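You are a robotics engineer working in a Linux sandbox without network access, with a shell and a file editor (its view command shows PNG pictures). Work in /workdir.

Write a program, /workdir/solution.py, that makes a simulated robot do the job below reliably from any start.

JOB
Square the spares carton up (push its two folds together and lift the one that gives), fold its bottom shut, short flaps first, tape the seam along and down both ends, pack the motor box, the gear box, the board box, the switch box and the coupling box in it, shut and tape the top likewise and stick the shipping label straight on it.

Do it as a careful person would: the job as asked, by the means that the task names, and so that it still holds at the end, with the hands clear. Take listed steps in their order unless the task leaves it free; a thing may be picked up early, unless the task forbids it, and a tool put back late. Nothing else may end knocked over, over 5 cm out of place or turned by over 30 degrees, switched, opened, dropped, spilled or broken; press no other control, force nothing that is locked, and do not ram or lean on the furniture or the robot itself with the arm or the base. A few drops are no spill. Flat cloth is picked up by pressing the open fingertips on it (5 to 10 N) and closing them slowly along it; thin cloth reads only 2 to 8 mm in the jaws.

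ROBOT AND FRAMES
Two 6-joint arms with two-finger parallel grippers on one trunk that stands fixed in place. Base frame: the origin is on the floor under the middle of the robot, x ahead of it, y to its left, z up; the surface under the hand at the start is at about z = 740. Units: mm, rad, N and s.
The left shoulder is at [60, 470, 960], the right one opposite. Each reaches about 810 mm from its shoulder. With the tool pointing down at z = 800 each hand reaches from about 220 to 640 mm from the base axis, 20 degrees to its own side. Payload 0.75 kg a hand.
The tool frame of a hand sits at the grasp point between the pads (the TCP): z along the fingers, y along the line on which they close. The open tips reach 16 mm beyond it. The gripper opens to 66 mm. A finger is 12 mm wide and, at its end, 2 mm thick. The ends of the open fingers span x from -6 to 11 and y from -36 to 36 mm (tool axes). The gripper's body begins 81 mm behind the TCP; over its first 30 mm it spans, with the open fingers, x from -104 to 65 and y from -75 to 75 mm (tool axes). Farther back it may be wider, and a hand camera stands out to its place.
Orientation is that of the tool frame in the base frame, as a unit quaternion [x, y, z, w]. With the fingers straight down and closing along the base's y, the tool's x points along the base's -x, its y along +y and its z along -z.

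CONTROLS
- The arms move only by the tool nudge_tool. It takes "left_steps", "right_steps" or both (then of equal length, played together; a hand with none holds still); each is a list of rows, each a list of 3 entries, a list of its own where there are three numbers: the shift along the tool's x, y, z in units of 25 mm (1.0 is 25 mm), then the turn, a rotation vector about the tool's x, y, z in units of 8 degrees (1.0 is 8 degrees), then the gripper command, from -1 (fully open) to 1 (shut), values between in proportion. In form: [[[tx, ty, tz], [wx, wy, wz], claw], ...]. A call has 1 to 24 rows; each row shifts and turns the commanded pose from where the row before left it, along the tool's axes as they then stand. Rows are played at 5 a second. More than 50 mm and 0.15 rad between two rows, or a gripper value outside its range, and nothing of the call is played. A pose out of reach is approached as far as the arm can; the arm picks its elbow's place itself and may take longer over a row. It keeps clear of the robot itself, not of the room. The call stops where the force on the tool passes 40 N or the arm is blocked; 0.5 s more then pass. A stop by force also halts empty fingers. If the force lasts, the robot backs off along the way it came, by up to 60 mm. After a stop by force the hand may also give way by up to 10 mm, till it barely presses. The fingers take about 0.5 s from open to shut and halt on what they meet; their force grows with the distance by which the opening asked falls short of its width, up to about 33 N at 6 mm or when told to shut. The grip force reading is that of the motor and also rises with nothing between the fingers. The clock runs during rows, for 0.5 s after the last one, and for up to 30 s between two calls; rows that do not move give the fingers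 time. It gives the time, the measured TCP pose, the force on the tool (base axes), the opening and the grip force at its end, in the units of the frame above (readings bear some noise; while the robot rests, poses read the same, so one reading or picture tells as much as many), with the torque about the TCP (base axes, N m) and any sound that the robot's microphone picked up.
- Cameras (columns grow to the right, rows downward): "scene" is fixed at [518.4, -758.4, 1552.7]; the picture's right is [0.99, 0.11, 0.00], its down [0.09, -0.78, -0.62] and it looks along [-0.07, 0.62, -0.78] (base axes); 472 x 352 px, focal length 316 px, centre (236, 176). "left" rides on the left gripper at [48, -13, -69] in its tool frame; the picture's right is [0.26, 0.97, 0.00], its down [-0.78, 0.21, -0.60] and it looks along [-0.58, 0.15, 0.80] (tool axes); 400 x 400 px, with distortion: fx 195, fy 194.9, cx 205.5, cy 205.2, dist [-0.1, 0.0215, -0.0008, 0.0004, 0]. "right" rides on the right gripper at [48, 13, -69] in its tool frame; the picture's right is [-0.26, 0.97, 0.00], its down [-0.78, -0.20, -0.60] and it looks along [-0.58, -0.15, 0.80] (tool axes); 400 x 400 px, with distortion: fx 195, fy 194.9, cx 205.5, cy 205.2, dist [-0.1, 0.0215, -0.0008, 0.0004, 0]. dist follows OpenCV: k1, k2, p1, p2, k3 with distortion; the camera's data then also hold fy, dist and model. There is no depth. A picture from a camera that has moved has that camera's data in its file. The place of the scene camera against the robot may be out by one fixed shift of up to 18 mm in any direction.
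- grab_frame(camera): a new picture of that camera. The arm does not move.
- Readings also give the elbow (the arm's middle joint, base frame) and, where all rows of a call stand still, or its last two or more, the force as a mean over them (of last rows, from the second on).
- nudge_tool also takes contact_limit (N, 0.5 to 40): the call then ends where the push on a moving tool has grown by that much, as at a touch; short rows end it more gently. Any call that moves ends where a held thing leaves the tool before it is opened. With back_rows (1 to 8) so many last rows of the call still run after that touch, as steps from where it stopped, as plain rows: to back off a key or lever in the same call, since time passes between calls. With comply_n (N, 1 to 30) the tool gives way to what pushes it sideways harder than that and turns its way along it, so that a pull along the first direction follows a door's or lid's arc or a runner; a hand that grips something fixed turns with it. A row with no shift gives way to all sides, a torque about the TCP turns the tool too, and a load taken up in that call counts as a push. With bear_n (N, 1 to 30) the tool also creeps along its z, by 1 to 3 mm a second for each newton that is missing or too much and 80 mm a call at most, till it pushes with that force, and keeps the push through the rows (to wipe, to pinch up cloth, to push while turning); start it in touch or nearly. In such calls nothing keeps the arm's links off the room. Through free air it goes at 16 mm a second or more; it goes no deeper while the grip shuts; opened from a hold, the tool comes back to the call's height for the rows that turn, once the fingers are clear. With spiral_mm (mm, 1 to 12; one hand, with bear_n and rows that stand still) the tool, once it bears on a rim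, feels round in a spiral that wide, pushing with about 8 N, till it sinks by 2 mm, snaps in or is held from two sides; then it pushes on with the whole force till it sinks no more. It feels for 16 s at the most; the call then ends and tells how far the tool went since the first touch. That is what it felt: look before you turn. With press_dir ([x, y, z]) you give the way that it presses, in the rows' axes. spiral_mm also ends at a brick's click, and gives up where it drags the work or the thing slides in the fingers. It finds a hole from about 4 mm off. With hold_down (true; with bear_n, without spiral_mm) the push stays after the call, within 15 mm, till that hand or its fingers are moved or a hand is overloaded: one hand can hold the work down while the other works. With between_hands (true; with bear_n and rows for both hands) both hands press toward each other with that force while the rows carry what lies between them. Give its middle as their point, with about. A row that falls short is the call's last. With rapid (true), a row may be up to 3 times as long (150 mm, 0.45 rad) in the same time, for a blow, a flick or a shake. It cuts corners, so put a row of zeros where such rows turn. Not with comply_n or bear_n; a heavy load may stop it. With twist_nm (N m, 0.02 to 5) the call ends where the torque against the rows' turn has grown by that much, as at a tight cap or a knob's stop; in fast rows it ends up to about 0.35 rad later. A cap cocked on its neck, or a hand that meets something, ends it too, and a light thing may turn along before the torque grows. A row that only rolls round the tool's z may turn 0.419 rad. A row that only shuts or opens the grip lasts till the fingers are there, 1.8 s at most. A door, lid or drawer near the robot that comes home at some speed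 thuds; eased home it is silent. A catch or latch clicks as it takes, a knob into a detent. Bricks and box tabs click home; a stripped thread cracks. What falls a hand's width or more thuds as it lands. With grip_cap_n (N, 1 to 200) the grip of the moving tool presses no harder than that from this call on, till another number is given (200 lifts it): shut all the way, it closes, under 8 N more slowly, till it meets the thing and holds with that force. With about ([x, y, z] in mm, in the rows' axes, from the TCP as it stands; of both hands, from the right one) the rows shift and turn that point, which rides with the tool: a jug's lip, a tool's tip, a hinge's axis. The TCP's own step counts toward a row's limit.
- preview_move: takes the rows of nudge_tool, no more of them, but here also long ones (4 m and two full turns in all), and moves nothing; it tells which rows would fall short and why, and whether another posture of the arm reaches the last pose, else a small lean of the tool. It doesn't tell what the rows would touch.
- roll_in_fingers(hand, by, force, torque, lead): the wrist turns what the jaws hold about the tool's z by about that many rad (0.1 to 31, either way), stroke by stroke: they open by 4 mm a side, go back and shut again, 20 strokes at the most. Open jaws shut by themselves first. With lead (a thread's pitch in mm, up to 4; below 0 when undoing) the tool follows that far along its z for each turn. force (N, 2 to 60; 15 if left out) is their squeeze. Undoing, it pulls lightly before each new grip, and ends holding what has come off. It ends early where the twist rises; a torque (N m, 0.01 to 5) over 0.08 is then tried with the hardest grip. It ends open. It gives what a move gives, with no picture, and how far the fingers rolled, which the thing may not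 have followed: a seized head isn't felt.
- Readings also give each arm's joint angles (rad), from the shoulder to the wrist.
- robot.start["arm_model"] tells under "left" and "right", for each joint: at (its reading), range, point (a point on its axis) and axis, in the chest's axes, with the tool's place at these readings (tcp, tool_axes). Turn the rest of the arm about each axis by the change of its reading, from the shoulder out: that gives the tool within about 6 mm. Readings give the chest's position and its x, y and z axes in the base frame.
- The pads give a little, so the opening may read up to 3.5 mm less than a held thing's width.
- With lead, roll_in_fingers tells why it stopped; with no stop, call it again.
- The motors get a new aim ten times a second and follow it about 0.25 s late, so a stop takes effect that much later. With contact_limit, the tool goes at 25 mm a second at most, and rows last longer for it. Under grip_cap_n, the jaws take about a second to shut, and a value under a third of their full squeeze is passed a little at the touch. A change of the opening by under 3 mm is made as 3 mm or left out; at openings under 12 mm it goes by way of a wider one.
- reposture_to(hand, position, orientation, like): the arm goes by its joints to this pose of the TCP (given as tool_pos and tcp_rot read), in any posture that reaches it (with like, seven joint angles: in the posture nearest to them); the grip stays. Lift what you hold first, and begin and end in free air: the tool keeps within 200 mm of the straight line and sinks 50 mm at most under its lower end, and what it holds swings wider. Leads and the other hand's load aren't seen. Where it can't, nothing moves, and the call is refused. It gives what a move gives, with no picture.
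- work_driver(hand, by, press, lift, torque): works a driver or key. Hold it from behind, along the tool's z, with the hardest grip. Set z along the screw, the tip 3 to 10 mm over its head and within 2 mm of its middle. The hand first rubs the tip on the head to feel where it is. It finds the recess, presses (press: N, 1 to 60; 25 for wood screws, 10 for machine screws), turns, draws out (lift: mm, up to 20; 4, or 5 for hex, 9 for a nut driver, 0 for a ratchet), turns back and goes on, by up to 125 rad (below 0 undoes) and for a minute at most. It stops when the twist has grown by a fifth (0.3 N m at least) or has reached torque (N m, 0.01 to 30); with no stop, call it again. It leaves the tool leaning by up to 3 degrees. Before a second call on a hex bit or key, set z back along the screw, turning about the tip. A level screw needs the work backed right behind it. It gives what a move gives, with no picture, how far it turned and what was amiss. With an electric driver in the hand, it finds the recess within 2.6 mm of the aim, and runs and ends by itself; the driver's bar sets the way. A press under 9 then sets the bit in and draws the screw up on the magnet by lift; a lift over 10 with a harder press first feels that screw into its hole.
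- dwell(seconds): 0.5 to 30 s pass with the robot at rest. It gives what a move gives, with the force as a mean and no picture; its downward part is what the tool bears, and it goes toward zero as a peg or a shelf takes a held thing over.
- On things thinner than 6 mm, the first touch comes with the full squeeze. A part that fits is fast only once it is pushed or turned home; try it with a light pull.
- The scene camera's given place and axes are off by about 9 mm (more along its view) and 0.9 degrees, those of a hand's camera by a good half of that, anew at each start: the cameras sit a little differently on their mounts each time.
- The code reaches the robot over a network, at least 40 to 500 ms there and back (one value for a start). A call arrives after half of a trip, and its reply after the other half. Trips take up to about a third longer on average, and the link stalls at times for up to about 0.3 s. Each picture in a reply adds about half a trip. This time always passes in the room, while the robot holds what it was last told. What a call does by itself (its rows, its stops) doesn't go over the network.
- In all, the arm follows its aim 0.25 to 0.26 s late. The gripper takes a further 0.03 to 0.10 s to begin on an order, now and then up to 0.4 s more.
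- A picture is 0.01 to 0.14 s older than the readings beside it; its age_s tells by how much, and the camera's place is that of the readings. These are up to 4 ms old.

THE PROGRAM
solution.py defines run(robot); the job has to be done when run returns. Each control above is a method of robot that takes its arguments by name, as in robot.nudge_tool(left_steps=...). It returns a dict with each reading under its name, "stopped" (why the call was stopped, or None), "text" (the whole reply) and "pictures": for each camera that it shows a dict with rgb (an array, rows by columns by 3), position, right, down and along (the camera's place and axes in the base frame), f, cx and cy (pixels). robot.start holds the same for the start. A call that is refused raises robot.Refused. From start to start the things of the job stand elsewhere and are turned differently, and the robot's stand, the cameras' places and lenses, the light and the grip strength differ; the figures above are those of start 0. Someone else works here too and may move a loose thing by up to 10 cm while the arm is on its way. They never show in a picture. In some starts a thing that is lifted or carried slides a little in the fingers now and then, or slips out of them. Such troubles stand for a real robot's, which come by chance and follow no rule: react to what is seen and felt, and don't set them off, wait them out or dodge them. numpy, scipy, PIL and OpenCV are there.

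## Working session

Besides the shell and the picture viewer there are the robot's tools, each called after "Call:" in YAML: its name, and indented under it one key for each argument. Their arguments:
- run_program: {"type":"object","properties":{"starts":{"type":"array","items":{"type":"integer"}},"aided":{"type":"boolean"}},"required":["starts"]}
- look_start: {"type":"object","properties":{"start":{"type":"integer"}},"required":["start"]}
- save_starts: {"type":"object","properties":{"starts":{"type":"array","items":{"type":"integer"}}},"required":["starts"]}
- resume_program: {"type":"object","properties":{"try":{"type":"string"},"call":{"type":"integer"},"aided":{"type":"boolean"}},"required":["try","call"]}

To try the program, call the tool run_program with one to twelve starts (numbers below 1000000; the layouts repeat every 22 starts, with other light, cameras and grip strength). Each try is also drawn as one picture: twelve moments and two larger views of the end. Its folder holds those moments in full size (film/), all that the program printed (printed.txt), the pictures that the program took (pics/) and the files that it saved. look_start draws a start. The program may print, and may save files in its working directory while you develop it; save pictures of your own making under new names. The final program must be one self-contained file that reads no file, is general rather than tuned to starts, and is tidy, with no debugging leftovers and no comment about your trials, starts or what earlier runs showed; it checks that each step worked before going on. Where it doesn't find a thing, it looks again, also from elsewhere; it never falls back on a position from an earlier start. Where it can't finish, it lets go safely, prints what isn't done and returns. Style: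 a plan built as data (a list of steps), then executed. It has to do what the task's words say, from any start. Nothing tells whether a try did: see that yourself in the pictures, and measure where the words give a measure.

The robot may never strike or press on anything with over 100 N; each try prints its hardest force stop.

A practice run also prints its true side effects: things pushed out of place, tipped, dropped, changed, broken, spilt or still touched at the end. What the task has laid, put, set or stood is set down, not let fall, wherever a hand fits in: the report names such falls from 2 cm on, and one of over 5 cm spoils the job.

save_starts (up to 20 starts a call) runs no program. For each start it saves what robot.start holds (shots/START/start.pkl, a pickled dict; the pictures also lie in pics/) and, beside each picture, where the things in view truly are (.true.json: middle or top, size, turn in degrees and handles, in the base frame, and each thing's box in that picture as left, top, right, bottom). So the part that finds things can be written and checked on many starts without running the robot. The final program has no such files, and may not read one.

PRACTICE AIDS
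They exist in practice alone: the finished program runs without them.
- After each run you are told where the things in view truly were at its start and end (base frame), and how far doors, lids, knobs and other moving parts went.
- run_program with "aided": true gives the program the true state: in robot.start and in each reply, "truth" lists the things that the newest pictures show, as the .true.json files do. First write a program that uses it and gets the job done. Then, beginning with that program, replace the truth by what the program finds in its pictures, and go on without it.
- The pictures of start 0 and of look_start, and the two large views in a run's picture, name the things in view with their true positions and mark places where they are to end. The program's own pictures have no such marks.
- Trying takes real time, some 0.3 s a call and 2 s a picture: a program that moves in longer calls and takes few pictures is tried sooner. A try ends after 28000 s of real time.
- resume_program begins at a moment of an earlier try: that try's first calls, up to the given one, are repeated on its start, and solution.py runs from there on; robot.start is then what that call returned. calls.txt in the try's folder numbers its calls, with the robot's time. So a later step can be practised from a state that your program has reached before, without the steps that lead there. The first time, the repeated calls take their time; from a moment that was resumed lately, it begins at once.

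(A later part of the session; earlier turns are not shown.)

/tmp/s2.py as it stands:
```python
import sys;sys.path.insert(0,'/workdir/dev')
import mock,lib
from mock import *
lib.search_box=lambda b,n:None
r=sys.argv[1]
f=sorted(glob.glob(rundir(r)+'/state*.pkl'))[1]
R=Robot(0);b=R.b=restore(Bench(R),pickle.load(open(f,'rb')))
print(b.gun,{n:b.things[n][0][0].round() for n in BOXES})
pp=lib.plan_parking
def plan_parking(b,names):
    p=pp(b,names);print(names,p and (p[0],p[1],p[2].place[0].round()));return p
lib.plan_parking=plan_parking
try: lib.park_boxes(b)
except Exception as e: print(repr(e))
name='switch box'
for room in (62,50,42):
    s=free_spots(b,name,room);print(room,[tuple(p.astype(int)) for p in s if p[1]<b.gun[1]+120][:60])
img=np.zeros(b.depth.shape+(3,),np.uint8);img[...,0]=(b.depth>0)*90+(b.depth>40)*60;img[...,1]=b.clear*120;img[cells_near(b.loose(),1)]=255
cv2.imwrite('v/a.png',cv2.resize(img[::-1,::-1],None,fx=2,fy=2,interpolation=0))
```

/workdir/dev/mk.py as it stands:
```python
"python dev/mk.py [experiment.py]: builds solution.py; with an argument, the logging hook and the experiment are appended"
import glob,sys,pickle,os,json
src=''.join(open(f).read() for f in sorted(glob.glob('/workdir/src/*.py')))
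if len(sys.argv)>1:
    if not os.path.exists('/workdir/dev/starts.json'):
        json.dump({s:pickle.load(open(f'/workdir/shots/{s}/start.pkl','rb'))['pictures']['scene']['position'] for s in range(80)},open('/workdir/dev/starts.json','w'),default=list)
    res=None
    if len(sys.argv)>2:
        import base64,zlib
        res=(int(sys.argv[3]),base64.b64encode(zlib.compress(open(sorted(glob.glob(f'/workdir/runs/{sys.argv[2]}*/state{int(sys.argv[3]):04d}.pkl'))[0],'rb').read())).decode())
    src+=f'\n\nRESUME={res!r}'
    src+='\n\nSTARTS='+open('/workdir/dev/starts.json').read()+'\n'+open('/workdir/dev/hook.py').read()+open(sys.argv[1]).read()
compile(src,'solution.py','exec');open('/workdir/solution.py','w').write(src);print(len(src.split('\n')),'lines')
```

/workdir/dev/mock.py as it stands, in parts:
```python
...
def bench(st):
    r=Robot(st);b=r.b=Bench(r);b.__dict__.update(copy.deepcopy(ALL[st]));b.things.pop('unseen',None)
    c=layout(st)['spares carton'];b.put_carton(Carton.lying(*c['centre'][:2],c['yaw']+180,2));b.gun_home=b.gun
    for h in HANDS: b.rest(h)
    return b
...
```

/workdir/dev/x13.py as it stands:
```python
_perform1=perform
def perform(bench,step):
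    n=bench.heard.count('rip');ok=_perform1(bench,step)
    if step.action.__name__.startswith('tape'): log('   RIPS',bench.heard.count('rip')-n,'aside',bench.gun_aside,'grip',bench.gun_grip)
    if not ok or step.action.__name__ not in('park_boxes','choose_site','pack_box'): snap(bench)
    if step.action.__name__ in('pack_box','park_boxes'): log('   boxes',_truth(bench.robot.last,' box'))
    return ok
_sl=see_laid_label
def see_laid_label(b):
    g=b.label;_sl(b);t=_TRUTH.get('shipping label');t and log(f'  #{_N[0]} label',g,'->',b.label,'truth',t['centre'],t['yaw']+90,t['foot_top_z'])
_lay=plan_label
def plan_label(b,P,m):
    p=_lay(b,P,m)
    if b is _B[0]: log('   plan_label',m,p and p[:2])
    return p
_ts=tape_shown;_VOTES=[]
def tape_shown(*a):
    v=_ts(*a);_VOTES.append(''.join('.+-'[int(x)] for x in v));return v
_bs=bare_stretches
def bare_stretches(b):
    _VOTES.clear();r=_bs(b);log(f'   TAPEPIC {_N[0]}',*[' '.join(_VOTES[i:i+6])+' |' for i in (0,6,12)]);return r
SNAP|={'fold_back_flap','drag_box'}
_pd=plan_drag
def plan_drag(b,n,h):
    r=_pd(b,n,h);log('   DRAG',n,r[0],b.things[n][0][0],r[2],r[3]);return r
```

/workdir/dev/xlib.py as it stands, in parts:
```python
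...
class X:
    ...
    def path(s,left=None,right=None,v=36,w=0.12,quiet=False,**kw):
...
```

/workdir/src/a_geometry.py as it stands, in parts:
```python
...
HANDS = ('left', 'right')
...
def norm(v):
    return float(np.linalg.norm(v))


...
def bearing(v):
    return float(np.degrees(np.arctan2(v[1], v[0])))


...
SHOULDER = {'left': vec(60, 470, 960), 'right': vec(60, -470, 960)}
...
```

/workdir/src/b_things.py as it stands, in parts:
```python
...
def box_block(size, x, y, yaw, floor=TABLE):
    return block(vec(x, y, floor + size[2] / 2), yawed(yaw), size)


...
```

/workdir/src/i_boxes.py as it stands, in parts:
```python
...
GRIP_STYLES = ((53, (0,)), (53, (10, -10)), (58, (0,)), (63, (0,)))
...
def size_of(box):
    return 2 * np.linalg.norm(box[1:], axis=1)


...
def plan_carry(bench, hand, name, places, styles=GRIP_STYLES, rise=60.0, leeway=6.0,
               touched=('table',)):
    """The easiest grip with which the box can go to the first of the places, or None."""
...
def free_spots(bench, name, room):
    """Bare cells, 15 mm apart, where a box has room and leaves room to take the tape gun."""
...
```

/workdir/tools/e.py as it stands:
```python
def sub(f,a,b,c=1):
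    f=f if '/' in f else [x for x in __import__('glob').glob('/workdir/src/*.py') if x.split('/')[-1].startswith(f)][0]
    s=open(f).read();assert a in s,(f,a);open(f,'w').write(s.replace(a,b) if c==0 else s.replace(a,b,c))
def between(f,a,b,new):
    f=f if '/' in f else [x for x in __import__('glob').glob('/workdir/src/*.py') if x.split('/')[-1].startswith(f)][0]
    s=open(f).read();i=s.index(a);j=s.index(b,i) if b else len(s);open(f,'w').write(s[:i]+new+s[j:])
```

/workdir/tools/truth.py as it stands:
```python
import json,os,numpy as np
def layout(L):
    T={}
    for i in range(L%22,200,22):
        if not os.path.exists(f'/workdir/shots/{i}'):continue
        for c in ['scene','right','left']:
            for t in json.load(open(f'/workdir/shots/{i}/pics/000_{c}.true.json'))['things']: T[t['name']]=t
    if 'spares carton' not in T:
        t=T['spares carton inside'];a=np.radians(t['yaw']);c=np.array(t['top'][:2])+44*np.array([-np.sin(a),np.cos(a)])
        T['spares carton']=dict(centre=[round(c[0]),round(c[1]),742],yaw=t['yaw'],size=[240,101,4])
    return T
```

View /workdir/v/a.png

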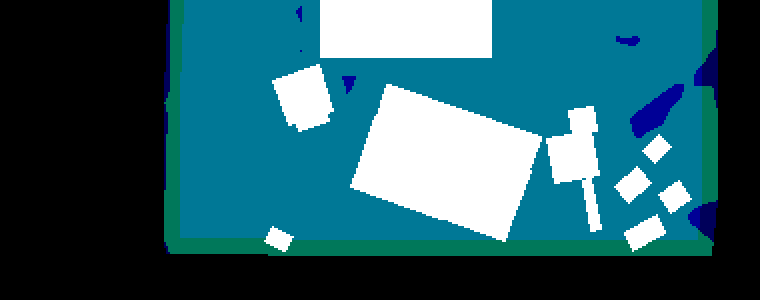

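```bash
cd /workdir; cat > /tmp/ed4.py <<'EOF'
import sys;sys.path.insert(0,'/workdir/tools')
from e import *
between('i_','def parking_places','def park_boxes','''def parking_border(bench):
    return max(bench.gun[1] - 40, -615)


def parking_places(bench, name):
    """Lists of places out of the way, nearest to the right arm first; the roomiest list first."""
    size, shoulder = size_of(bench.things[name][0]), SHOULDER['right'][:2]
    for room, border in (62, bench.gun[1] - 40), (62, parking_border(bench)), (48, parking_border(bench)):
        spots = [spot for spot in free_spots(bench, name, room) if spot[1] < border - 5]
        spots.sort(key=lambda spot: norm(spot - shoulder))
        yield [box_block(size, *spot, bearing(spot - shoulder) + more)
               for spot in spots[:40] for more in (0, 180, 90, 270)]


def relay_places(bench, name):
    """A list of places between the arms, from which the right hand can take the box on."""
    box = bench.things[name][0]
    spots = [spot for spot in free_spots(bench, name, 68) if norm(spot - box[0, :2]) > 40]
    spots.sort(key=lambda spot: norm(spot - (300, 0)))
    yield [box_block(size_of(box), *spot, bearing(spot - SHOULDER['right'][:2]) + more)
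           for spot in spots[:30] for more in (0, 180)]


def parked(bench, name):
    return bench.things[name][0][0, 1] < parking_border(bench)


def plan_parking(bench, names):
    """A hand, one of the boxes and how to carry it on its way to be parked; or None."""
    for style, hand, name in itertools.product(GRIP_STYLES, HANDS[::-1], names):
        for places in (parking_places if hand == 'right' else relay_places)(bench, name):
            carry = plan_carry(bench, hand, name, places, [style])
            if carry:
                return hand, name, carry
    return None


''')
EOF
python /tmp/ed4.py; sed -i '/^name=.switch box./,$d' /tmp/s2.py; time python /tmp/s2.py 105_start21 | cut -c1-200;  (timeout 560 python /tmp/s1.py 0 1 2 3 4 5 6 7 8 9 10 > /tmp/o1.txt 2>&1 &  timeout 560 python /tmp/s1.py 11 12 13 14 15 16 17 18 19 20 21 > /tmp/o2.txt 2>&1; wait); cat /tmp/o1.txt /tmp/o2.txt | cut -c1-200
```

```text
[ 469.7 -748.6   10.1] {'motor box': array([ 307., -135.,  763.]), 'gear box': array([334.,   8., 756.]), 'board box': array([402., -93., 751.]), 'switch box': array([521., -60., 753.]), 'coupling box
['motor box', 'board box', 'gear box', 'switch box', 'coupling box'] ('right', 'motor box', array([ 315., -915.,  763.]))
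['board box', 'gear box', 'switch box', 'coupling box'] ('right', 'board box', array([ 435., -885.,  751.]))
['gear box', 'switch box', 'coupling box'] ('right', 'gear box', array([ 405., -990.,  756.]))
['switch box', 'coupling box'] ('right', 'coupling box', array([ 525., -945.,  755.]))
['switch box'] ('left', 'switch box', array([300.,   0., 753.]))
['switch box'] ('right', 'switch box', array([ 300., -645.,  753.]))
0 [ 443. -194.  128.] {} | [ 461. -201.  124.] {0: 13} 30
1 [ 442. -196.  128.] {} | [ 457. -209.  122.] {0: 11, 1: 11} 30
2 [ 444. -192.  129.] {} | [ 459. -205.  124.] {} 30
3 [ 445. -183.  130.] {} | [ 454. -207.  123.] {0: 13} 30
4 [ 446. -192.  129.] {} | [ 460. -204.  123.] {} 30
5 [ 445. -193.  129.] {} | [ 457. -206.  123.] {} 30
6 [ 449. -190.  129.] {} | [ 459. -205.  123.] {} 30
7 [ 439. -198.  128.] {} | [ 462. -202.  124.] {} 30
8 [ 446. -192.  128.] {} | [ 462. -203.  124.] {7: 13} 30
9 [ 446. -179.  130.] {} | [ 448. -179.  127.] {0: 10, 1: 13} 30
10 [ 447. -191.  129.] {} | [ 392. -245.  118.] {0: 10, 1: 9, 6: 8} 14
11 [ 445. -194.  129.] {} | [ 458. -202.  124.] {0: 13} 30
12 [ 425. -208.  126.] {} | [ 411. -221.  121.] {0: 10, 1: 12, 6: 12} 30
13 [ 437. -198.  128.] {} | [ 458. -201.  124.] {0: 12} 14
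14 [ 446. -190.  129.] {} | [ 409. -234.  118.] {0: 10, 1: 11, 'edge': 12} 30
15 [ 448. -192.  129.] {} | [ 441. -217.  121.] {0: 11, 1: 12} 30
16 [ 472. -185.  127.] {0: 7, 9: 10, 'edge': 7} | [ 471. -198.  124.] {0: 9, 1: 13, 7: 9, 'edge': 8} 14
17 [ 440. -198.  128.] {} | [ 442. -218.  122.] {0: 11, 1: 11} 14
18 [ 442. -194.  128.] {} | [ 458. -205.  123.] {} 30
19 [ 432. -203.  127.] {} | [ 442. -213.  122.] {0: 11} 30
20 [ 445. -190.  129.] {} | [ 459. -205.  123.] {} 30
21 [ 447. -191.  129.] {} | [ 438. -218.  126.] {0: 10, 6: 12} 14
real	0m2.537s
user	0m2.506s
sys	0m0.190s
```

```bash
cd /workdir; python dev/mk.py dev/x13.py
```

```text
3101 lines
```

Call:
run_program:
  starts: [22,46,25,27,28,29,31,33,37,39,35,36]
  aided: true

```text
start 22: the program ran to its end; ended at 556 s after 320 calls; force stops 0; side effects: none; picture: runs/108_start22/film.png
truly, at the start (base frame, mm): spares carton middle [420.0, -255.0, 742.0], turned -71.0 degrees; motor box middle [376.0, -40.0, 763.0], turned -94.0 degrees; spares carton inside top [378.0, -270.0, 828.0], turned -71.0 degrees; gear box middle [441.0, 101.0, 756.0], turned 21.0 degrees; board box middle [501.0, -26.0, 751.0], turned -78.0 degrees; switch box middle [379.0, 195.0, 753.0], turned 48.0 degrees; coupling box middle [593.0, -157.0, 755.0], turned 106.0 degrees; shipping label middle [557.0, 162.0, 815.0], turned -75.0 degrees; spares carton back wall middle [476.0, -415.0, 752.0], turned to 178.0 degrees (shut 90.0, open 0.0); spares carton back bottom flap middle [387.0, -446.0, 752.0], turned to 0.0 degrees (shut 90.0, open 0.0); spares carton back top flap middle [565.0, -384.0, 752.0], turned to 0.0 degrees (shut 90.0, open 0.0); spares carton front bottom flap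 middle [331.0, -286.0, 742.0], turned to 0.0 degrees (shut 90.0, open 0.0); spares carton left wall middle [408.0, -222.0, 749.0], turned to 2.0 degrees (shut 90.0, open 0.0); spares carton left bottom flap middle [323.0, -251.0, 749.0], turned to 0.0 degrees (shut 90.0, open 0.0); spares carton front top flap middle [508.0, -224.0, 742.0], turned to 0.0 degrees (shut 90.0, open 0.0); label feeder middle [582.0, 169.0, 777.0], turned -75.0 degrees
truly, at the end (base frame, mm): spares carton middle [328.0, -202.0, 876.0], turned -47.0 degrees; motor box middle [372.0, -812.0, 763.0], turned 133.0 degrees; board box middle [489.0, -780.0, 751.0], turned -125.0 degrees; switch box middle [474.0, -884.0, 753.0], turned 46.0 degrees; coupling box middle [595.0, -750.0, 755.0], turned -27.0 degrees; shipping label middle [557.0, 162.0, 815.0], turned -75.0 degrees; spares carton front bottom flap middle [353.0, -179.0, 953.0], turned to 52.8 degrees (shut 90.0, open 0.0); spares carton right bottom flap middle [448.0, -201.0, 924.0], turned to 88.6 degrees (shut 90.0, open 0.0); spares carton right wall middle [477.0, -233.0, 876.0], turned to 88.5 degrees (shut 90.0, open 0.0); spares carton back bottom flap middle [432.0, -110.0, 953.0], turned to 53.0 degrees (shut 90.0, open 0.0); spares carton left bottom flap middle [338.0, -88.0, 924.0], turned to 88.6 degrees (shut 90.0, open 0.0); spares carton right top flap middle [477.0, -233.0, 787.0], turned to -0.1 degrees (shut 90.0, open 0.0); spares carton front top flap middle [329.0, -202.0, 783.0], turned to 1.5 degrees (shut 90.0, open 0.0); spares carton back wall middle [458.0, -86.0, 876.0], turned to 91.5 degrees (shut 90.0, open 0.0); red tape gun middle [522.0, -649.0, 769.0], turned 10.0 degrees
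truly, parts that move: spares carton back wall turns from 90 (shut) to 0 (open) degrees: 178 at the start, 50.8 to 178 on the way, 91.5 at the end; spares carton back bottom flap turns from 90 (shut) to 0 (open) degrees: 0 at the start, -8.1 to 90.3 on the way, 53 at the end; spares carton back top flap turns from 90 (shut) to 0 (open) degrees: 0 at the start, -0.8 to 0.8 on the way, 0.6 at the end; spares carton front bottom flap turns from 90 (shut) to 0 (open) degrees: 0 at the start, -7.6 to 90.3 on the way, 52.8 at the end; spares carton left wall turns from 90 (shut) to 0 (open) degrees: 2 at the start, 2 to 129.2 on the way, 88.5 at the end; spares carton left bottom flap turns from 90 (shut) to 0 (open) degrees: 0 at the start, -0.8 to 100.4 on the way, 88.6 at the end; spares carton front top flap turns from 90 (shut) to 0 (open) degrees: 0 at the start, -4.2 to 1.8 on the way, 1.5 at the end; spares carton left top flap turns from 90 (shut) to 0 (open) degrees: 0 at the start, 0 to 0 on the way, -0 at the end
trouble in "tape the bottom": the roller does not meet the carton where it should
not done: tape the bottom; put the tape gun back; check the tape; choose a site for packing; turn the carton over; spread the long flaps; pack the motor box; pa

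start 46: the program ran to its end; ended at 1215 s after 710 calls; force stops 0; side effects: none; picture: runs/108_start46/film.png
truly, at the start (base frame, mm): spares carton middle [418.0, -255.0, 742.0], turned -84.0 degrees; motor box middle [485.0, -36.0, 763.0], turned -76.0 degrees; spares carton inside top [374.0, -259.0, 828.0], turned -84.0 degrees; gear box middle [635.0, -163.0, 756.0], turned -6.0 degrees; board box middle [395.0, 72.0, 751.0], turned 154.0 degrees; switch box middle [413.0, 210.0, 753.0], turned -140.0 degrees; coupling box middle [579.0, -52.0, 755.0], turned -180.0 degrees; shipping label middle [656.0, 139.0, 815.0], turned -99.0 degrees; spares carton left bottom flap middle [325.0, -229.0, 749.0], turned to 0.0 degrees (shut 90.0, open 0.0); spares carton front bottom flap middle [325.0, -264.0, 742.0], turned to 0.0 degrees (shut 90.0, open 0.0); spares carton left wall middle [415.0, -220.0, 749.0], turned to 2.0 degrees (shut 90.0, open 0.0); spares carton back bottom flap middle [342.0, -433.0, 752.0], turned to 0.0 degrees (shut 90.0, open 0.0); spares carton back wall middle [435.0, -424.0, 752.0], turned to 178.0 degrees (shut 90.0, open 0.0); spares carton left top flap middle [504.0, -211.0, 749.0], turned to 0.0 degrees (shut 90.0, open 0.0); spares carton front top flap middle [511.0, -246.0, 742.0], turned to 0.0 degrees (shut 90.0, open 0.0); spares carton back top flap middle [528.0, -415.0, 752.0], turned to 0.0 degrees (shut 90.0, open 0.0)
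truly, at the end (base frame, mm): spares carton middle [520.0, -156.0, 792.0], turned -54.0 degrees; shipping label middle [412.0, -227.0, 845.0], turned -145.0 degrees
truly, parts that move: spares carton left bottom flap turns from 90 (shut) to 0 (open) degrees: 0 at the start, -3.6 to 97.5 on the way, 89.7 at the end; spares carton front bottom flap turns from 90 (shut) to 0 (open) degrees: 0 at the start, -7.7 to 90.3 on the way, 90 at the end; spares carton left wall turns from 90 (shut) to 0 (open) degrees: 2 at the start, 2 to 129.4 on the way, 89.8 at the end; spares carton back bottom flap turns from 90 (shut) to 0 (open) degrees: 0 at the start, -9.9 to 90.3 on the way, 90 at the end; spares carton back wall turns from 90 (shut) to 0 (open) degrees: 178 at the start, 50.6 to 178 on the way, 90.2 at the end; spares carton left top flap turns from 90 (shut) to 0 (open) degrees: 0 at the start, -1.2 to 96.2 on the way, 89.8 at the end; spares carton front top flap turns from 90 (shut) to 0 (open) degrees: 0 at the start, -8.1 to 90.3 on the way, 90 at the end; spares carton back top flap turns from 90 (shut) to 0 (open) degrees: 0 at the start, -6.7 to 90.3 on the way, 90.1 at the end
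done

start 25: the program ran to its end; ended at 641 s after 312 calls; force stops 0; side effects: none; picture: runs/108_start25/film.png
truly, at the start (base frame, mm): spares carton middle [459.0, -259.0, 742.0], turned -96.0 degrees; motor box middle [378.0, -41.0, 763.0], turned -119.0 degrees; spares carton inside top [414.0, -255.0, 828.0], turned -96.0 degrees; gear box middle [375.0, 94.0, 756.0], turned 6.0 degrees; board box middle [620.0, -60.0, 751.0], turned -107.0 degrees; switch box middle [518.0, 181.0, 753.0], turned 150.0 degrees; coupling box middle [470.0, 93.0, 755.0], turned -40.0 degrees; shipping label middle [636.0, 69.0, 815.0], turned -91.0 degrees; spares carton back wall middle [441.0, -428.0, 752.0], turned to 178.0 degrees (shut 90.0, open 0.0); spares carton back top flap middle [534.0, -438.0, 752.0], turned to 0.0 degrees (shut 90.0, open 0.0); spares carton back bottom flap middle [348.0, -419.0, 752.0], turned to 0.0 degrees (shut 90.0, open 0.0); spares carton left wall middle [462.0, -225.0, 749.0], turned to 2.0 degrees (shut 90.0, open 0.0); spares carton front top flap middle [552.0, -269.0, 742.0], turned to 0.0 degrees (shut 90.0, open 0.0); spares carton left top flap middle [552.0, -234.0, 749.0], turned to 0.0 degrees (shut 90.0, open 0.0); spares carton front bottom flap middle [365.0, -250.0, 742.0], turned to 0.0 degrees (shut 90.0, open 0.0); spares carton left bottom flap middle [373.0, -215.0, 749.0], turned to 0.0 degrees (shut 90.0, open 0.0)
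truly, at the end (base frame, mm): spares carton middle [300.0, -332.0, 876.0], turned -57.0 degrees; motor box middle [327.0, -809.0, 763.0], turned 128.0 degrees; gear box middle [435.0, -781.0, 756.0], turned -40.0 degrees; board box middle [533.0, -781.0, 751.0], turned 57.0 degrees; switch box middle [419.0, -883.0, 753.0], turned 131.0 degrees; coupling box middle [299.0, -917.0, 755.0], turned -62.0 degrees; shipping label middle [636.0, 69.0, 815.0], turned -91.0 degrees; spares carton front bottom flap middle [299.0, -332.0, 970.0], turned to -0.8 degrees (shut 90.0, open 0.0); spares carton right bottom flap middle [421.0, -355.0, 938.0], turned to 70.4 degrees (shut 90.0, open 0.0); spares carton right wall middle [441.0, -390.0, 876.0], turned to 87.1 degrees (shut 90.0, open 0.0); spares carton back bottom flap middle [451.0, -244.0, 970.0], turned to -1.9 degrees (shut 90.0, open 0.0); spares carton left bottom flap middle [327.0, -218.0, 945.0], turned to 59.1 degrees (shut 90.0, open 0.0); spares carton back wall middle [450.0, -244.0, 876.0], turned to 92.9 degrees (shut 90.0, open 0.0); spares carton right top flap middle [441.0, -390.0, 787.0], turned to 0.1 degrees (shut 90.0, open 0.0); spares carton left wall middle [309.0, -186.0, 876.0], turned to 87.1 degrees (shut 90.0, open 0.0); spares carton back top flap middle [449.0, -245.0, 783.0], turned to 0.8 degrees (shut 90.0, open 0.0)
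truly, parts that move: spares carton back wall turns from 90 (shut) to 0 (open) degrees: 178 at the start, 50.3 to 178 on the way, 92.9 at the end; spares carton back top flap turns from 90 (shut) to 0 (open) degrees: 0 at the start, -8.6 to 6.4 on the way, 0.8 at the end; spares carton back bottom flap turns from 90 (shut) to 0 (open) degrees: 0 at the start, -10.7 to 44.1 on the way, -1.9 at the end; spares carton left wall turns from 90 (shut) to 0 (open) degrees: 2 at the start, 2 to 129.7 on the way, 87.1 at the end; spares carton front top flap turns from 90 (shut) to 0 (open) degrees: 0 at the start, -1.6 to 2.6 on the way, 1.2 at the end; spares carton left top flap turns from 90 (shut) to 0 (open) degrees: 0 at the start, -1.4 to 0 on the way, -1.2 at the end; spares carton front bottom flap turns from 90 (shut) to 0 (open) degrees: 0 at the start, -8.4 to 2.2 on the way, -0.8 at the end; spares carton left bottom flap turns from 90 (shut) to 0 (open) degrees: 0 at the start, -2.5 to 95 on the way, 59.1 at the end
trouble in "fold the bottom shut": stopped in row 13 (left hand): the arm was blocked; the commanded pose is now the measured one
not done: fold the bottom shut; take the tape gun; tape the bottom; put the tape gun back; check the tape; choose a site for packing; turn the carton over; spre

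start 27: the program ran to its end; ended at 1379 s after 837 calls; force stops 0; side effects: none; picture: runs/108_start27/film.png
truly, at the start (base frame, mm): motor box middle [378.0, 45.0, 763.0], turned 163.0 degrees; spares carton inside top [404.0, -229.0, 828.0], turned -106.0 degrees; gear box middle [393.0, 168.0, 756.0], turned 165.0 degrees; board box middle [503.0, 128.0, 751.0], turned -76.0 degrees; switch box middle [461.0, -64.0, 753.0], turned 88.0 degrees; coupling box middle [549.0, -55.0, 755.0], turned -88.0 degrees; shipping label middle [633.0, 84.0, 815.0], turned -108.0 degrees; spares carton left bottom flap middle [370.0, -183.0, 749.0], turned to 0.0 degrees (shut 90.0, open 0.0); spares carton front bottom flap middle [357.0, -216.0, 742.0], turned to 0.0 degrees (shut 90.0, open 0.0); spares carton left wall middle [457.0, -208.0, 749.0], turned to 2.0 degrees (shut 90.0, open 0.0); spares carton back bottom flap middle [309.0, -379.0, 752.0], turned to 0.0 degrees (shut 90.0, open 0.0); spares carton back wall middle [400.0, -405.0, 752.0], turned to 178.0 degrees (shut 90.0, open 0.0); spares carton left top flap middle [543.0, -233.0, 749.0], turned to 0.0 degrees (shut 90.0, open 0.0); spares carton front top flap middle [537.0, -268.0, 742.0], turned to 0.0 degrees (shut 90.0, open 0.0); spares carton back top flap middle [490.0, -431.0, 752.0], turned to 0.0 degrees (shut 90.0, open 0.0)
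truly, at the end (base frame, mm): spares carton middle [522.0, -153.0, 792.0], turned -54.0 degrees; shipping label middle [416.0, -237.0, 845.0], turned -144.0 degrees; spares carton back top flap middle [419.0, -233.0, 843.0], turned to 89.7 degrees (shut 90.0, open 0.0); spares carton right top flap middle [498.0, -270.0, 839.0], turned to 89.7 degrees (shut 90.0, open 0.0); spares carton back wall middle [384.0, -258.0, 792.0], turned to 91.6 degrees (shut 90.0, open 0.0); spares carton right wall middle [524.0, -304.0, 792.0], turned to 88.4 degrees (shut 90.0, open 0.0); spares carton front top flap middle [487.0, -178.0, 843.0], turned to 90.0 degrees (shut 90.0, open 0.0); red tape gun middle [467.0, -642.0, 769.0], turned 16.0 degrees; spares carton left top flap middle [407.0, -141.0, 839.0], turned to 89.7 degrees (shut 90.0, open 0.0)
truly, parts that move: spares carton left bottom flap turns from 90 (shut) to 0 (open) degrees: 0 at the start, -0.1 to 105.9 on the way, 89.7 at the end; spares carton front bottom flap turns from 90 (shut) to 0 (open) degrees: 0 at the start, -7.2 to 90.3 on the way, 90 at the end; spares carton left wall turns from 90 (shut) to 0 (open) degrees: 2 at the start, 2 to 129.5 on the way, 88.4 at the end; spares carton back bottom flap turns from 90 (shut) to 0 (open) degrees: 0 at the start, -8 to 90.3 on the way, 90 at the end; spares carton back wall turns from 90 (shut) to 0 (open) degrees: 178 at the start, 50.5 to 178 on the way, 91.6 at the end; spares carton left top flap turns from 90 (shut) to 0 (open) degrees: 0 at the start, -1.4 to 95.4 on the way, 89.7 at the end; spares carton front top flap turns from 90 (shut) to 0 (open) degrees: 0 at the start, -7.2 to 90.3 on the way, 90 at the end; spares carton back top flap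 turns from 90 (shut) to 0 (open) degrees: 0 at the start, -8 to 90.3 on the way, 89.7 at the end
trouble in "check the tape": a second strip of tape was needed
done

start 28: the program ran to its end; ended at 659 s after 344 calls; force stops 0; side effects: none; picture: runs/108_start28/film.png
truly, at the start (base frame, mm): spares carton middle [367.0, -274.0, 742.0], turned -68.0 degrees; motor box middle [464.0, 137.0, 763.0], turned 17.0 degrees; spares carton inside top [325.0, -290.0, 828.0], turned -68.0 degrees; gear box middle [361.0, 129.0, 756.0], turned 3.0 degrees; board box middle [460.0, -44.0, 751.0], turned 165.0 degrees; switch box middle [473.0, 48.0, 753.0], turned 29.0 degrees; coupling box middle [667.0, -140.0, 755.0], turned -179.0 degrees; shipping label middle [585.0, 58.0, 815.0], turned -76.0 degrees; spares carton front bottom flap middle [280.0, -309.0, 742.0], turned to 0.0 degrees (shut 90.0, open 0.0); spares carton left bottom flap middle [270.0, -275.0, 749.0], turned to 0.0 degrees (shut 90.0, open 0.0); spares carton left wall middle [353.0, -241.0, 749.0], turned to 2.0 degrees (shut 90.0, open 0.0); spares carton back bottom flap middle [343.0, -466.0, 752.0], turned to 0.0 degrees (shut 90.0, open 0.0); spares carton back wall middle [430.0, -431.0, 752.0], turned to 178.0 degrees (shut 90.0, open 0.0); spares carton front top flap middle [454.0, -238.0, 742.0], turned to 0.0 degrees (shut 90.0, open 0.0); spares carton left top flap middle [437.0, -207.0, 749.0], turned to 0.0 degrees (shut 90.0, open 0.0); spares carton back top flap middle [517.0, -396.0, 752.0], turned to 0.0 degrees (shut 90.0, open 0.0)
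truly, at the end (base frame, mm): spares carton middle [448.0, -186.0, 876.0], turned -47.0 degrees; motor box middle [523.0, -826.0, 763.0], turned 53.0 degrees; spares carton inside top [511.0, -126.0, 921.0], turned -47.0 degrees; gear box middle [386.0, -932.0, 756.0], turned -55.0 degrees; board box middle [311.0, -854.0, 751.0], turned 124.0 degrees; switch box middle [418.0, -824.0, 753.0], turned 45.0 degrees; coupling box middle [297.0, -961.0, 755.0], turned -154.0 degrees; shipping label middle [585.0, 58.0, 815.0], turned -76.0 degrees; red tape gun middle [472.0, -692.0, 769.0], turned 11.0 degrees
truly, parts that move: spares carton front bottom flap turns from 90 (shut) to 0 (open) degrees: 0 at the start, -24.9 to 1.3 on the way, -24.8 at the end; spares carton left bottom flap turns from 90 (shut) to 0 (open) degrees: 0 at the start, -2.9 to 127.8 on the way, 87.4 at the end; spares carton left wall turns from 90 (shut) to 0 (open) degrees: 2 at the start, 2 to 129.6 on the way, 90.5 at the end; spares carton back bottom flap turns from 90 (shut) to 0 (open) degrees: 0 at the start, -8 to 86.5 on the way, 45.7 at the end; spares carton back wall turns from 90 (shut) to 0 (open) degrees: 178 at the start, 50.4 to 178 on the way, 89.5 at the end; spares carton front top flap turns from 90 (shut) to 0 (open) degrees: 0 at the start, -4.3 to 10.1 on the way, 2.1 at the end; spares carton left top flap turns from 90 (shut) to 0 (open) degrees: 0 at the start, 0 to 1.4 on the way, 1.1 at the end; spares carton back top flap turns from 90 (shut) to 0 (open) degrees: 0 at the start, -0.4 to 10.9 on the way, 3.1 at the end
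trouble in "square the carton and stand it up": a pose was out of reach
trouble in "square the carton and stand it up": out of the left arm's reach
trouble in "square the carton and stand it up": the fingers did not get the flap
trouble in "tape the bottom": out of the right arm's reach
not done: tape the bottom; put the tape gun back; check the tape; choose a site for packing; turn the carton over; spread the long flaps; pack the motor box; pa

start 29: the program ran to its end; ended at 1505 s after 763 calls; force stops 0; side effects: none; picture: runs/108_start29/film.png
truly, at the start (base frame, mm): motor box middle [347.0, 7.0, 763.0], turned -180.0 degrees; spares carton inside top [459.0, -225.0, 828.0], turned -68.0 degrees; gear box middle [379.0, 179.0, 756.0], turned 7.0 degrees; board box middle [525.0, 13.0, 751.0], turned 158.0 degrees; switch box middle [571.0, 102.0, 753.0], turned 21.0 degrees; coupling box middle [536.0, 269.0, 755.0], turned -164.0 degrees; shipping label middle [686.0, 143.0, 815.0], turned -87.0 degrees; spares carton left bottom flap middle [404.0, -209.0, 749.0], turned to 0.0 degrees (shut 90.0, open 0.0); spares carton front bottom flap middle [413.0, -244.0, 742.0], turned to 0.0 degrees (shut 90.0, open 0.0); spares carton left wall middle [487.0, -176.0, 749.0], turned to 2.0 degrees (shut 90.0, open 0.0); spares carton back bottom flap middle [476.0, -402.0, 752.0], turned to 0.0 degrees (shut 90.0, open 0.0); spares carton left top flap middle [571.0, -143.0, 749.0], turned to 0.0 degrees (shut 90.0, open 0.0); spares carton back wall middle [563.0, -367.0, 752.0], turned to 178.0 degrees (shut 90.0, open 0.0); spares carton front top flap middle [587.0, -174.0, 742.0], turned to 0.0 degrees (shut 90.0, open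 0.0); spares carton back top flap middle [650.0, -332.0, 752.0], turned to 0.0 degrees (shut 90.0, open 0.0); red tape gun middle [524.0, -596.0, 769.0], turned 10.0 degrees
truly, at the end (base frame, mm): spares carton middle [530.0, -154.0, 792.0], turned -56.0 degrees; shipping label middle [475.0, -144.0, 845.0], turned -146.0 degrees; red tape gun middle [514.0, -599.0, 769.0], turned 13.0 degrees; spares carton right top flap middle [502.0, -271.0, 839.0], turned to 90.0 degrees (shut 90.0, open 0.0); spares carton back top flap middle [426.0, -231.0, 843.0], turned to 89.6 degrees (shut 90.0, open 0.0); spares carton right wall middle [528.0, -306.0, 792.0], turned to 87.8 degrees (shut 90.0, open 0.0); spares carton back wall middle [390.0, -255.0, 792.0], turned to 92.2 degrees (shut 90.0, open 0.0)
truly, parts that move: spares carton left bottom flap turns from 90 (shut) to 0 (open) degrees: 0 at the start, 0 to 94.7 on the way, 89.7 at the end; spares carton front bottom flap turns from 90 (shut) to 0 (open) degrees: 0 at the start, -8.1 to 90.3 on the way, 90 at the end; spares carton left wall turns from 90 (shut) to 0 (open) degrees: 2 at the start, 2 to 130.2 on the way, 87.8 at the end; spares carton back bottom flap turns from 90 (shut) to 0 (open) degrees: 0 at the start, -8.5 to 90.7 on the way, 90 at the end; spares carton left top flap turns from 90 (shut) to 0 (open) degrees: 0 at the start, -0.1 to 95.7 on the way, 90 at the end; spares carton back wall turns from 90 (shut) to 0 (open) degrees: 178 at the start, 49.8 to 178 on the way, 92.2 at the end; spares carton front top flap turns from 90 (shut) to 0 (open) degrees: 0 at the start, -8 to 90.3 on the way, 90.2 at the end; spares carton back top flap turns from 90 (shut) to 0 (open) degrees: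 0 at the start, -7.5 to 90.3 on the way, 89.6 at the end
trouble in "pack the gear box": the gear box has been moved
done

start 31: the program ran to its end; ended at 1146 s after 662 calls; force stops 0; side effects: none; picture: runs/108_start31/film.png
truly, at the start (base frame, mm): spares carton middle [455.0, -124.0, 742.0], turned -100.0 degrees; motor box middle [369.0, 158.0, 763.0], turned -108.0 degrees; spares carton inside top [411.0, -116.0, 828.0], turned -100.0 degrees; gear box middle [421.0, 263.0, 756.0], turned -109.0 degrees; board box middle [497.0, 68.0, 751.0], turned 72.0 degrees; switch box middle [581.0, 239.0, 753.0], turned -16.0 degrees; coupling box middle [586.0, 47.0, 755.0], turned -153.0 degrees; shipping label middle [704.0, 175.0, 815.0], turned -102.0 degrees; spares carton left bottom flap middle [372.0, -73.0, 749.0], turned to 0.0 degrees (shut 90.0, open 0.0); spares carton front bottom flap middle [362.0, -107.0, 742.0], turned to 0.0 degrees (shut 90.0, open 0.0); spares carton left wall middle [461.0, -89.0, 749.0], turned to 2.0 degrees (shut 90.0, open 0.0); spares carton back bottom flap middle [333.0, -274.0, 752.0], turned to 0.0 degrees (shut 90.0, open 0.0); spares carton back wall middle [425.0, -291.0, 752.0], turned to 178.0 degrees (shut 90.0, open 0.0); spares carton right bottom flap middle [330.0, -310.0, 745.0], turned to -0.0 degrees (shut 90.0, open 0.0); spares carton left top flap middle [550.0, -105.0, 749.0], turned to 0.0 degrees (shut 90.0, open 0.0); spares carton front top flap middle [547.0, -140.0, 742.0], turned to 0.0 degrees (shut 90.0, open 0.0)
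truly, at the end (base frame, mm): spares carton middle [449.0, -82.0, 792.0], turned -50.0 degrees; motor box middle [354.0, -106.0, 770.0], turned 131.0 degrees; gear box middle [355.0, -107.0, 809.0], turned 132.0 degrees; coupling box middle [417.0, -177.0, 810.0], turned -48.0 degrees; shipping label middle [704.0, 175.0, 815.0], turned -102.0 degrees
truly, parts that move: spares carton left bottom flap turns from 90 (shut) to 0 (open) degrees: 0 at the start, -1.6 to 105.8 on the way, 89.7 at the end; spares carton front bottom flap turns from 90 (shut) to 0 (open) degrees: 0 at the start, -7.9 to 90.3 on the way, 90 at the end; spares carton left wall turns from 90 (shut) to 0 (open) degrees: 2 at the start, 2 to 129 on the way, 87.9 at the end; spares carton back bottom flap turns from 90 (shut) to 0 (open) degrees: 0 at the start, -8.8 to 90.3 on the way, 90 at the end; spares carton back wall turns from 90 (shut) to 0 (open) degrees: 178 at the start, 51 to 178 on the way, 92.1 at the end; spares carton right bottom flap turns from 90 (shut) to 0 (open) degrees: -0 at the start, -0.2 to 113.6 on the way, 89.7 at the end; spares carton left top flap turns from 90 (shut) to 0 (open) degrees: 0 at the start, -0.8 to 90 on the way, 88.8 at the end; spares carton front top flap turns from 90 (shut) to 0 (open) degrees: 0 at the start, -8.3 to 90.3 on the way, 50.6 at the end
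trouble in "clear the boxes off the work place": the motor box was not where it had been
trouble in "clear the boxes off the work place": the gear box has been moved
trouble in "tape the top": the roller does not meet the carton where it should
not done: tape the top; put the tape gun back; check the tape; lay the label on; press the label down

start 33: the program ran to its end; ended at 721 s after 386 calls; force stops 0; side effects: none; picture: runs/108_start33/film.png
truly, at the start (base frame, mm): spares carton middle [445.0, -220.0, 742.0], turned -108.0 degrees; motor box middle [314.0, 25.0, 763.0], turned -97.0 degrees; spares carton inside top [403.0, -206.0, 828.0], turned -108.0 degrees; gear box middle [526.0, 237.0, 756.0], turned -41.0 degrees; board box middle [392.0, 4.0, 751.0], turned 88.0 degrees; switch box middle [401.0, 190.0, 753.0], turned 117.0 degrees; coupling box middle [587.0, -53.0, 755.0], turned -171.0 degrees; shipping label middle [632.0, 85.0, 815.0], turned -98.0 degrees; spares carton left bottom flap middle [370.0, -159.0, 749.0], turned to 0.0 degrees (shut 90.0, open 0.0); spares carton front bottom flap middle [356.0, -191.0, 742.0], turned to 0.0 degrees (shut 90.0, open 0.0); spares carton left wall middle [456.0, -186.0, 749.0], turned to 2.0 degrees (shut 90.0, open 0.0); spares carton back bottom flap middle [305.0, -353.0, 752.0], turned to 0.0 degrees (shut 90.0, open 0.0); spares carton back wall middle [394.0, -382.0, 752.0], turned to 178.0 degrees (shut 90.0, open 0.0); spares carton left top flap middle [542.0, -213.0, 749.0], turned to 0.0 degrees (shut 90.0, open 0.0); spares carton front top flap middle [535.0, -248.0, 742.0], turned to 0.0 degrees (shut 90.0, open 0.0); label feeder middle [658.0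, 81.0, 777.0], turned -98.0 degrees
truly, at the end (base frame, mm): spares carton middle [361.0, -274.0, 876.0], turned -44.0 degrees; motor box middle [321.0, -807.0, 763.0], turned -52.0 degrees; spares carton inside top [421.0, -211.0, 921.0], turned -44.0 degrees; gear box middle [532.0, -765.0, 756.0], turned -32.0 degrees; board box middle [426.0, -792.0, 751.0], turned 139.0 degrees; switch box middle [397.0, -901.0, 753.0], turned 128.0 degrees; coupling box middle [306.0, -932.0, 755.0], turned -152.0 degrees; shipping label middle [632.0, 85.0, 815.0], turned -98.0 degrees; spares carton left wall middle [335.0, -128.0, 876.0], turned to 88.3 degrees (shut 90.0, open 0.0); spares carton left bottom flap middle [365.0, -159.0, 923.0], turned to 89.8 degrees (shut 90.0, open 0.0); spares carton left top flap middle [334.0, -128.0, 787.0], turned to -1.1 degrees (shut 90.0, open 0.0); spares carton front bottom flap middle [391.0, -243.0, 927.0], turned to 90.1 degrees (shut 90.0, open 0.0); spares carton back bottom flap middle [455.0, -183.0, 927.0], turned to 90.1 degrees (shut 90.0, open 0.0); spares carton back wall middle [485.0, -152.0, 876.0], turned to 91.7 degrees (shut 90.0, open 0.0); spares carton front top flap middle [361.0, -273.0, 783.0], turned to 1.0 degrees (shut 90.0, open 0.0); spares carton back top flap middle [484.0, -152.0, 783.0], turned to 1.2 degrees (shut 90.0, open 0.0)
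truly, parts that move: spares carton left bottom flap turns from 90 (shut) to 0 (open) degrees: 0 at the start, -5.2 to 104.3 on the way, 89.8 at the end; spares carton front bottom flap turns from 90 (shut) to 0 (open) degrees: 0 at the start, -8.8 to 90.3 on the way, 90.1 at the end; spares carton left wall turns from 90 (shut) to 0 (open) degrees: 2 at the start, 2 to 130.2 on the way, 88.3 at the end; spares carton back bottom flap turns from 90 (shut) to 0 (open) degrees: 0 at the start, -14.1 to 90.3 on the way, 90.1 at the end; spares carton back wall turns from 90 (shut) to 0 (open) degrees: 178 at the start, 49.8 to 178 on the way, 91.7 at the end; spares carton left top flap turns from 90 (shut) to 0 (open) degrees: 0 at the start, -1.4 to 0 on the way, -1.1 at the end; spares carton front top flap turns from 90 (shut) to 0 (open) degrees: 0 at the start, -3.9 to 7.8 on the way, 1 at the end; spares carton back top flap turns from 90 (shut) to 0 (open) degrees: 0 at the start, -5.6 to 5.7 on the way, 1.2 at the end
trouble in "turn the carton over": a pose was out of reach
the left hand could not back off: a pose was out of reach
trouble in "turn the carton over": a pose was out of reach
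the left hand could not back off: a pose was out of reach
trouble in "turn the carton over": a pose was out of reach
the left hand could not back off: a pose was out of reach
the left hand could not back off: a pose was out of reach
not done: turn the carton over; spread the long flaps; pack the motor box; pack the gear box; pack the board box; pack the switch box; pack the coupling box; fo

start 37: the program ran to its end; ended at 1446 s after 736 calls; force stops 0; side effects: none; picture: runs/108_start37/film.png
truly, at the start (base frame, mm): spares carton middle [361.0, -123.0, 742.0], turned -69.0 degrees; motor box middle [486.0, 218.0, 763.0], turned -83.0 degrees; spares carton inside top [320.0, -139.0, 828.0], turned -69.0 degrees; gear box middle [387.0, 188.0, 756.0], turned -2.0 degrees; board box middle [570.0, -48.0, 751.0], turned -55.0 degrees; switch box middle [481.0, 101.0, 753.0], turned 37.0 degrees; coupling box middle [348.0, 74.0, 755.0], turned -76.0 degrees; shipping label middle [608.0, 135.0, 815.0], turned -68.0 degrees; spares carton left wall middle [349.0, -90.0, 749.0], turned to 2.0 degrees (shut 90.0, open 0.0); spares carton left bottom flap middle [265.0, -122.0, 749.0], turned to 0.0 degrees (shut 90.0, open 0.0); spares carton front bottom flap middle [274.0, -157.0, 742.0], turned to 0.0 degrees (shut 90.0, open 0.0); label feeder middle [632.0, 144.0, 777.0], turned -68.0 degrees; spares carton left top flap middle [433.0, -58.0, 749.0], turned to 0.0 degrees (shut 90.0, open 0.0); spares carton front top flap middle [449.0, -90.0, 742.0], turned to 0.0 degrees (shut 90.0, open 0.0); spares carton back wall middle [422.0, -282.0, 752.0], turned to 178.0 degrees (shut 90.0, open 0.0); spares carton back bottom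 flap middle [334.0, -315.0, 752.0], turned to 0.0 degrees (shut 90.0, open 0.0)
truly, at the end (base frame, mm): spares carton middle [523.0, -171.0, 792.0], turned -57.0 degrees; shipping label middle [414.0, -241.0, 845.0], turned -146.0 degrees; spares carton right top flap middle [494.0, -288.0, 839.0], turned to 89.8 degrees (shut 90.0, open 0.0); spares carton back top flap middle [417.0, -248.0, 843.0], turned to 90.1 degrees (shut 90.0, open 0.0); spares carton back wall middle [381.0, -272.0, 792.0], turned to 92.1 degrees (shut 90.0, open 0.0); spares carton right wall middle [519.0, -323.0, 792.0], turned to 87.9 degrees (shut 90.0, open 0.0); spares carton front top flap middle [487.0, -195.0, 843.0], turned to 90.0 degrees (shut 90.0, open 0.0); red tape gun middle [467.0, -598.0, 769.0], turned 11.0 degrees; spares carton left top flap middle [410.0, -155.0, 839.0], turned to 89.8 degrees (shut 90.0, open 0.0)
truly, parts that move: spares carton left wall turns from 90 (shut) to 0 (open) degrees: 2 at the start, 2 to 130.3 on the way, 87.9 at the end; spares carton left bottom flap turns from 90 (shut) to 0 (open) degrees: 0 at the start, -1 to 103.9 on the way, 89.7 at the end; spares carton front bottom flap turns from 90 (shut) to 0 (open) degrees: 0 at the start, -8 to 90.3 on the way, 90 at the end; spares carton left top flap turns from 90 (shut) to 0 (open) degrees: 0 at the start, -1.4 to 95.6 on the way, 89.8 at the end; spares carton front top flap turns from 90 (shut) to 0 (open) degrees: 0 at the start, -8.1 to 90.3 on the way, 90 at the end; spares carton back wall turns from 90 (shut) to 0 (open) degrees: 178 at the start, 49.7 to 178 on the way, 92.1 at the end; spares carton back bottom flap turns from 90 (shut) to 0 (open) degrees: 0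 at the start, -8.7 to 90.3 on the way, 90 at the end; spares carton back top flap turns from 90 (shut) to 0 (open) degrees: 0 at the start, -6.7 to 90.3 on the way, 90.1 at the end
trouble in "clear the boxes off the work place": the coupling box has been moved
trouble in "clear the boxes off the work place": the coupling box has been moved
trouble in "clear the boxes off the work place": stopped in row 5 (right hand): the held thing left the tool; the commanded pose is now the measured o
done

start 39: the program ran to its end; ended at 1370 s after 761 calls; force stops 0; side effects: none; picture: runs/108_start39/film.png
truly, at the start (base frame, mm): spares carton middle [452.0, -308.0, 742.0], turned -72.0 degrees; motor box middle [441.0, 12.0, 763.0], turned -39.0 degrees; spares carton inside top [410.0, -321.0, 828.0], turned -72.0 degrees; gear box middle [382.0, 175.0, 756.0], turned -74.0 degrees; board box middle [436.0, -109.0, 751.0], turned 10.0 degrees; switch box middle [555.0, 86.0, 753.0], turned -87.0 degrees; coupling box middle [481.0, 112.0, 755.0], turned -129.0 degrees; shipping label middle [647.0, -68.0, 815.0], turned -80.0 degrees; spares carton back bottom flap middle [415.0, -498.0, 752.0], turned to 0.0 degrees (shut 90.0, open 0.0); spares carton front bottom flap middle [363.0, -336.0, 742.0], turned to 0.0 degrees (shut 90.0, open 0.0); spares carton left bottom flap middle [356.0, -302.0, 749.0], turned to 0.0 degrees (shut 90.0, open 0.0); spares carton back wall middle [504.0, -469.0, 752.0], turned to 178.0 degrees (shut 90.0, open 0.0); spares carton right bottom flap middle [429.0, -530.0, 745.0], turned to -0.0 degrees (shut 90.0, open 0.0); spares carton left wall middle [441.0, -274.0, 749.0], turned to 2.0 degrees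 (shut 90.0, open 0.0); spares carton back top flap middle [593.0, -440.0, 752.0], turned to 0.0 degrees (shut 90.0, open 0.0); spares carton front top flap middle [541.0, -279.0, 742.0], turned to 0.0 degrees (shut 90.0, open 0.0)
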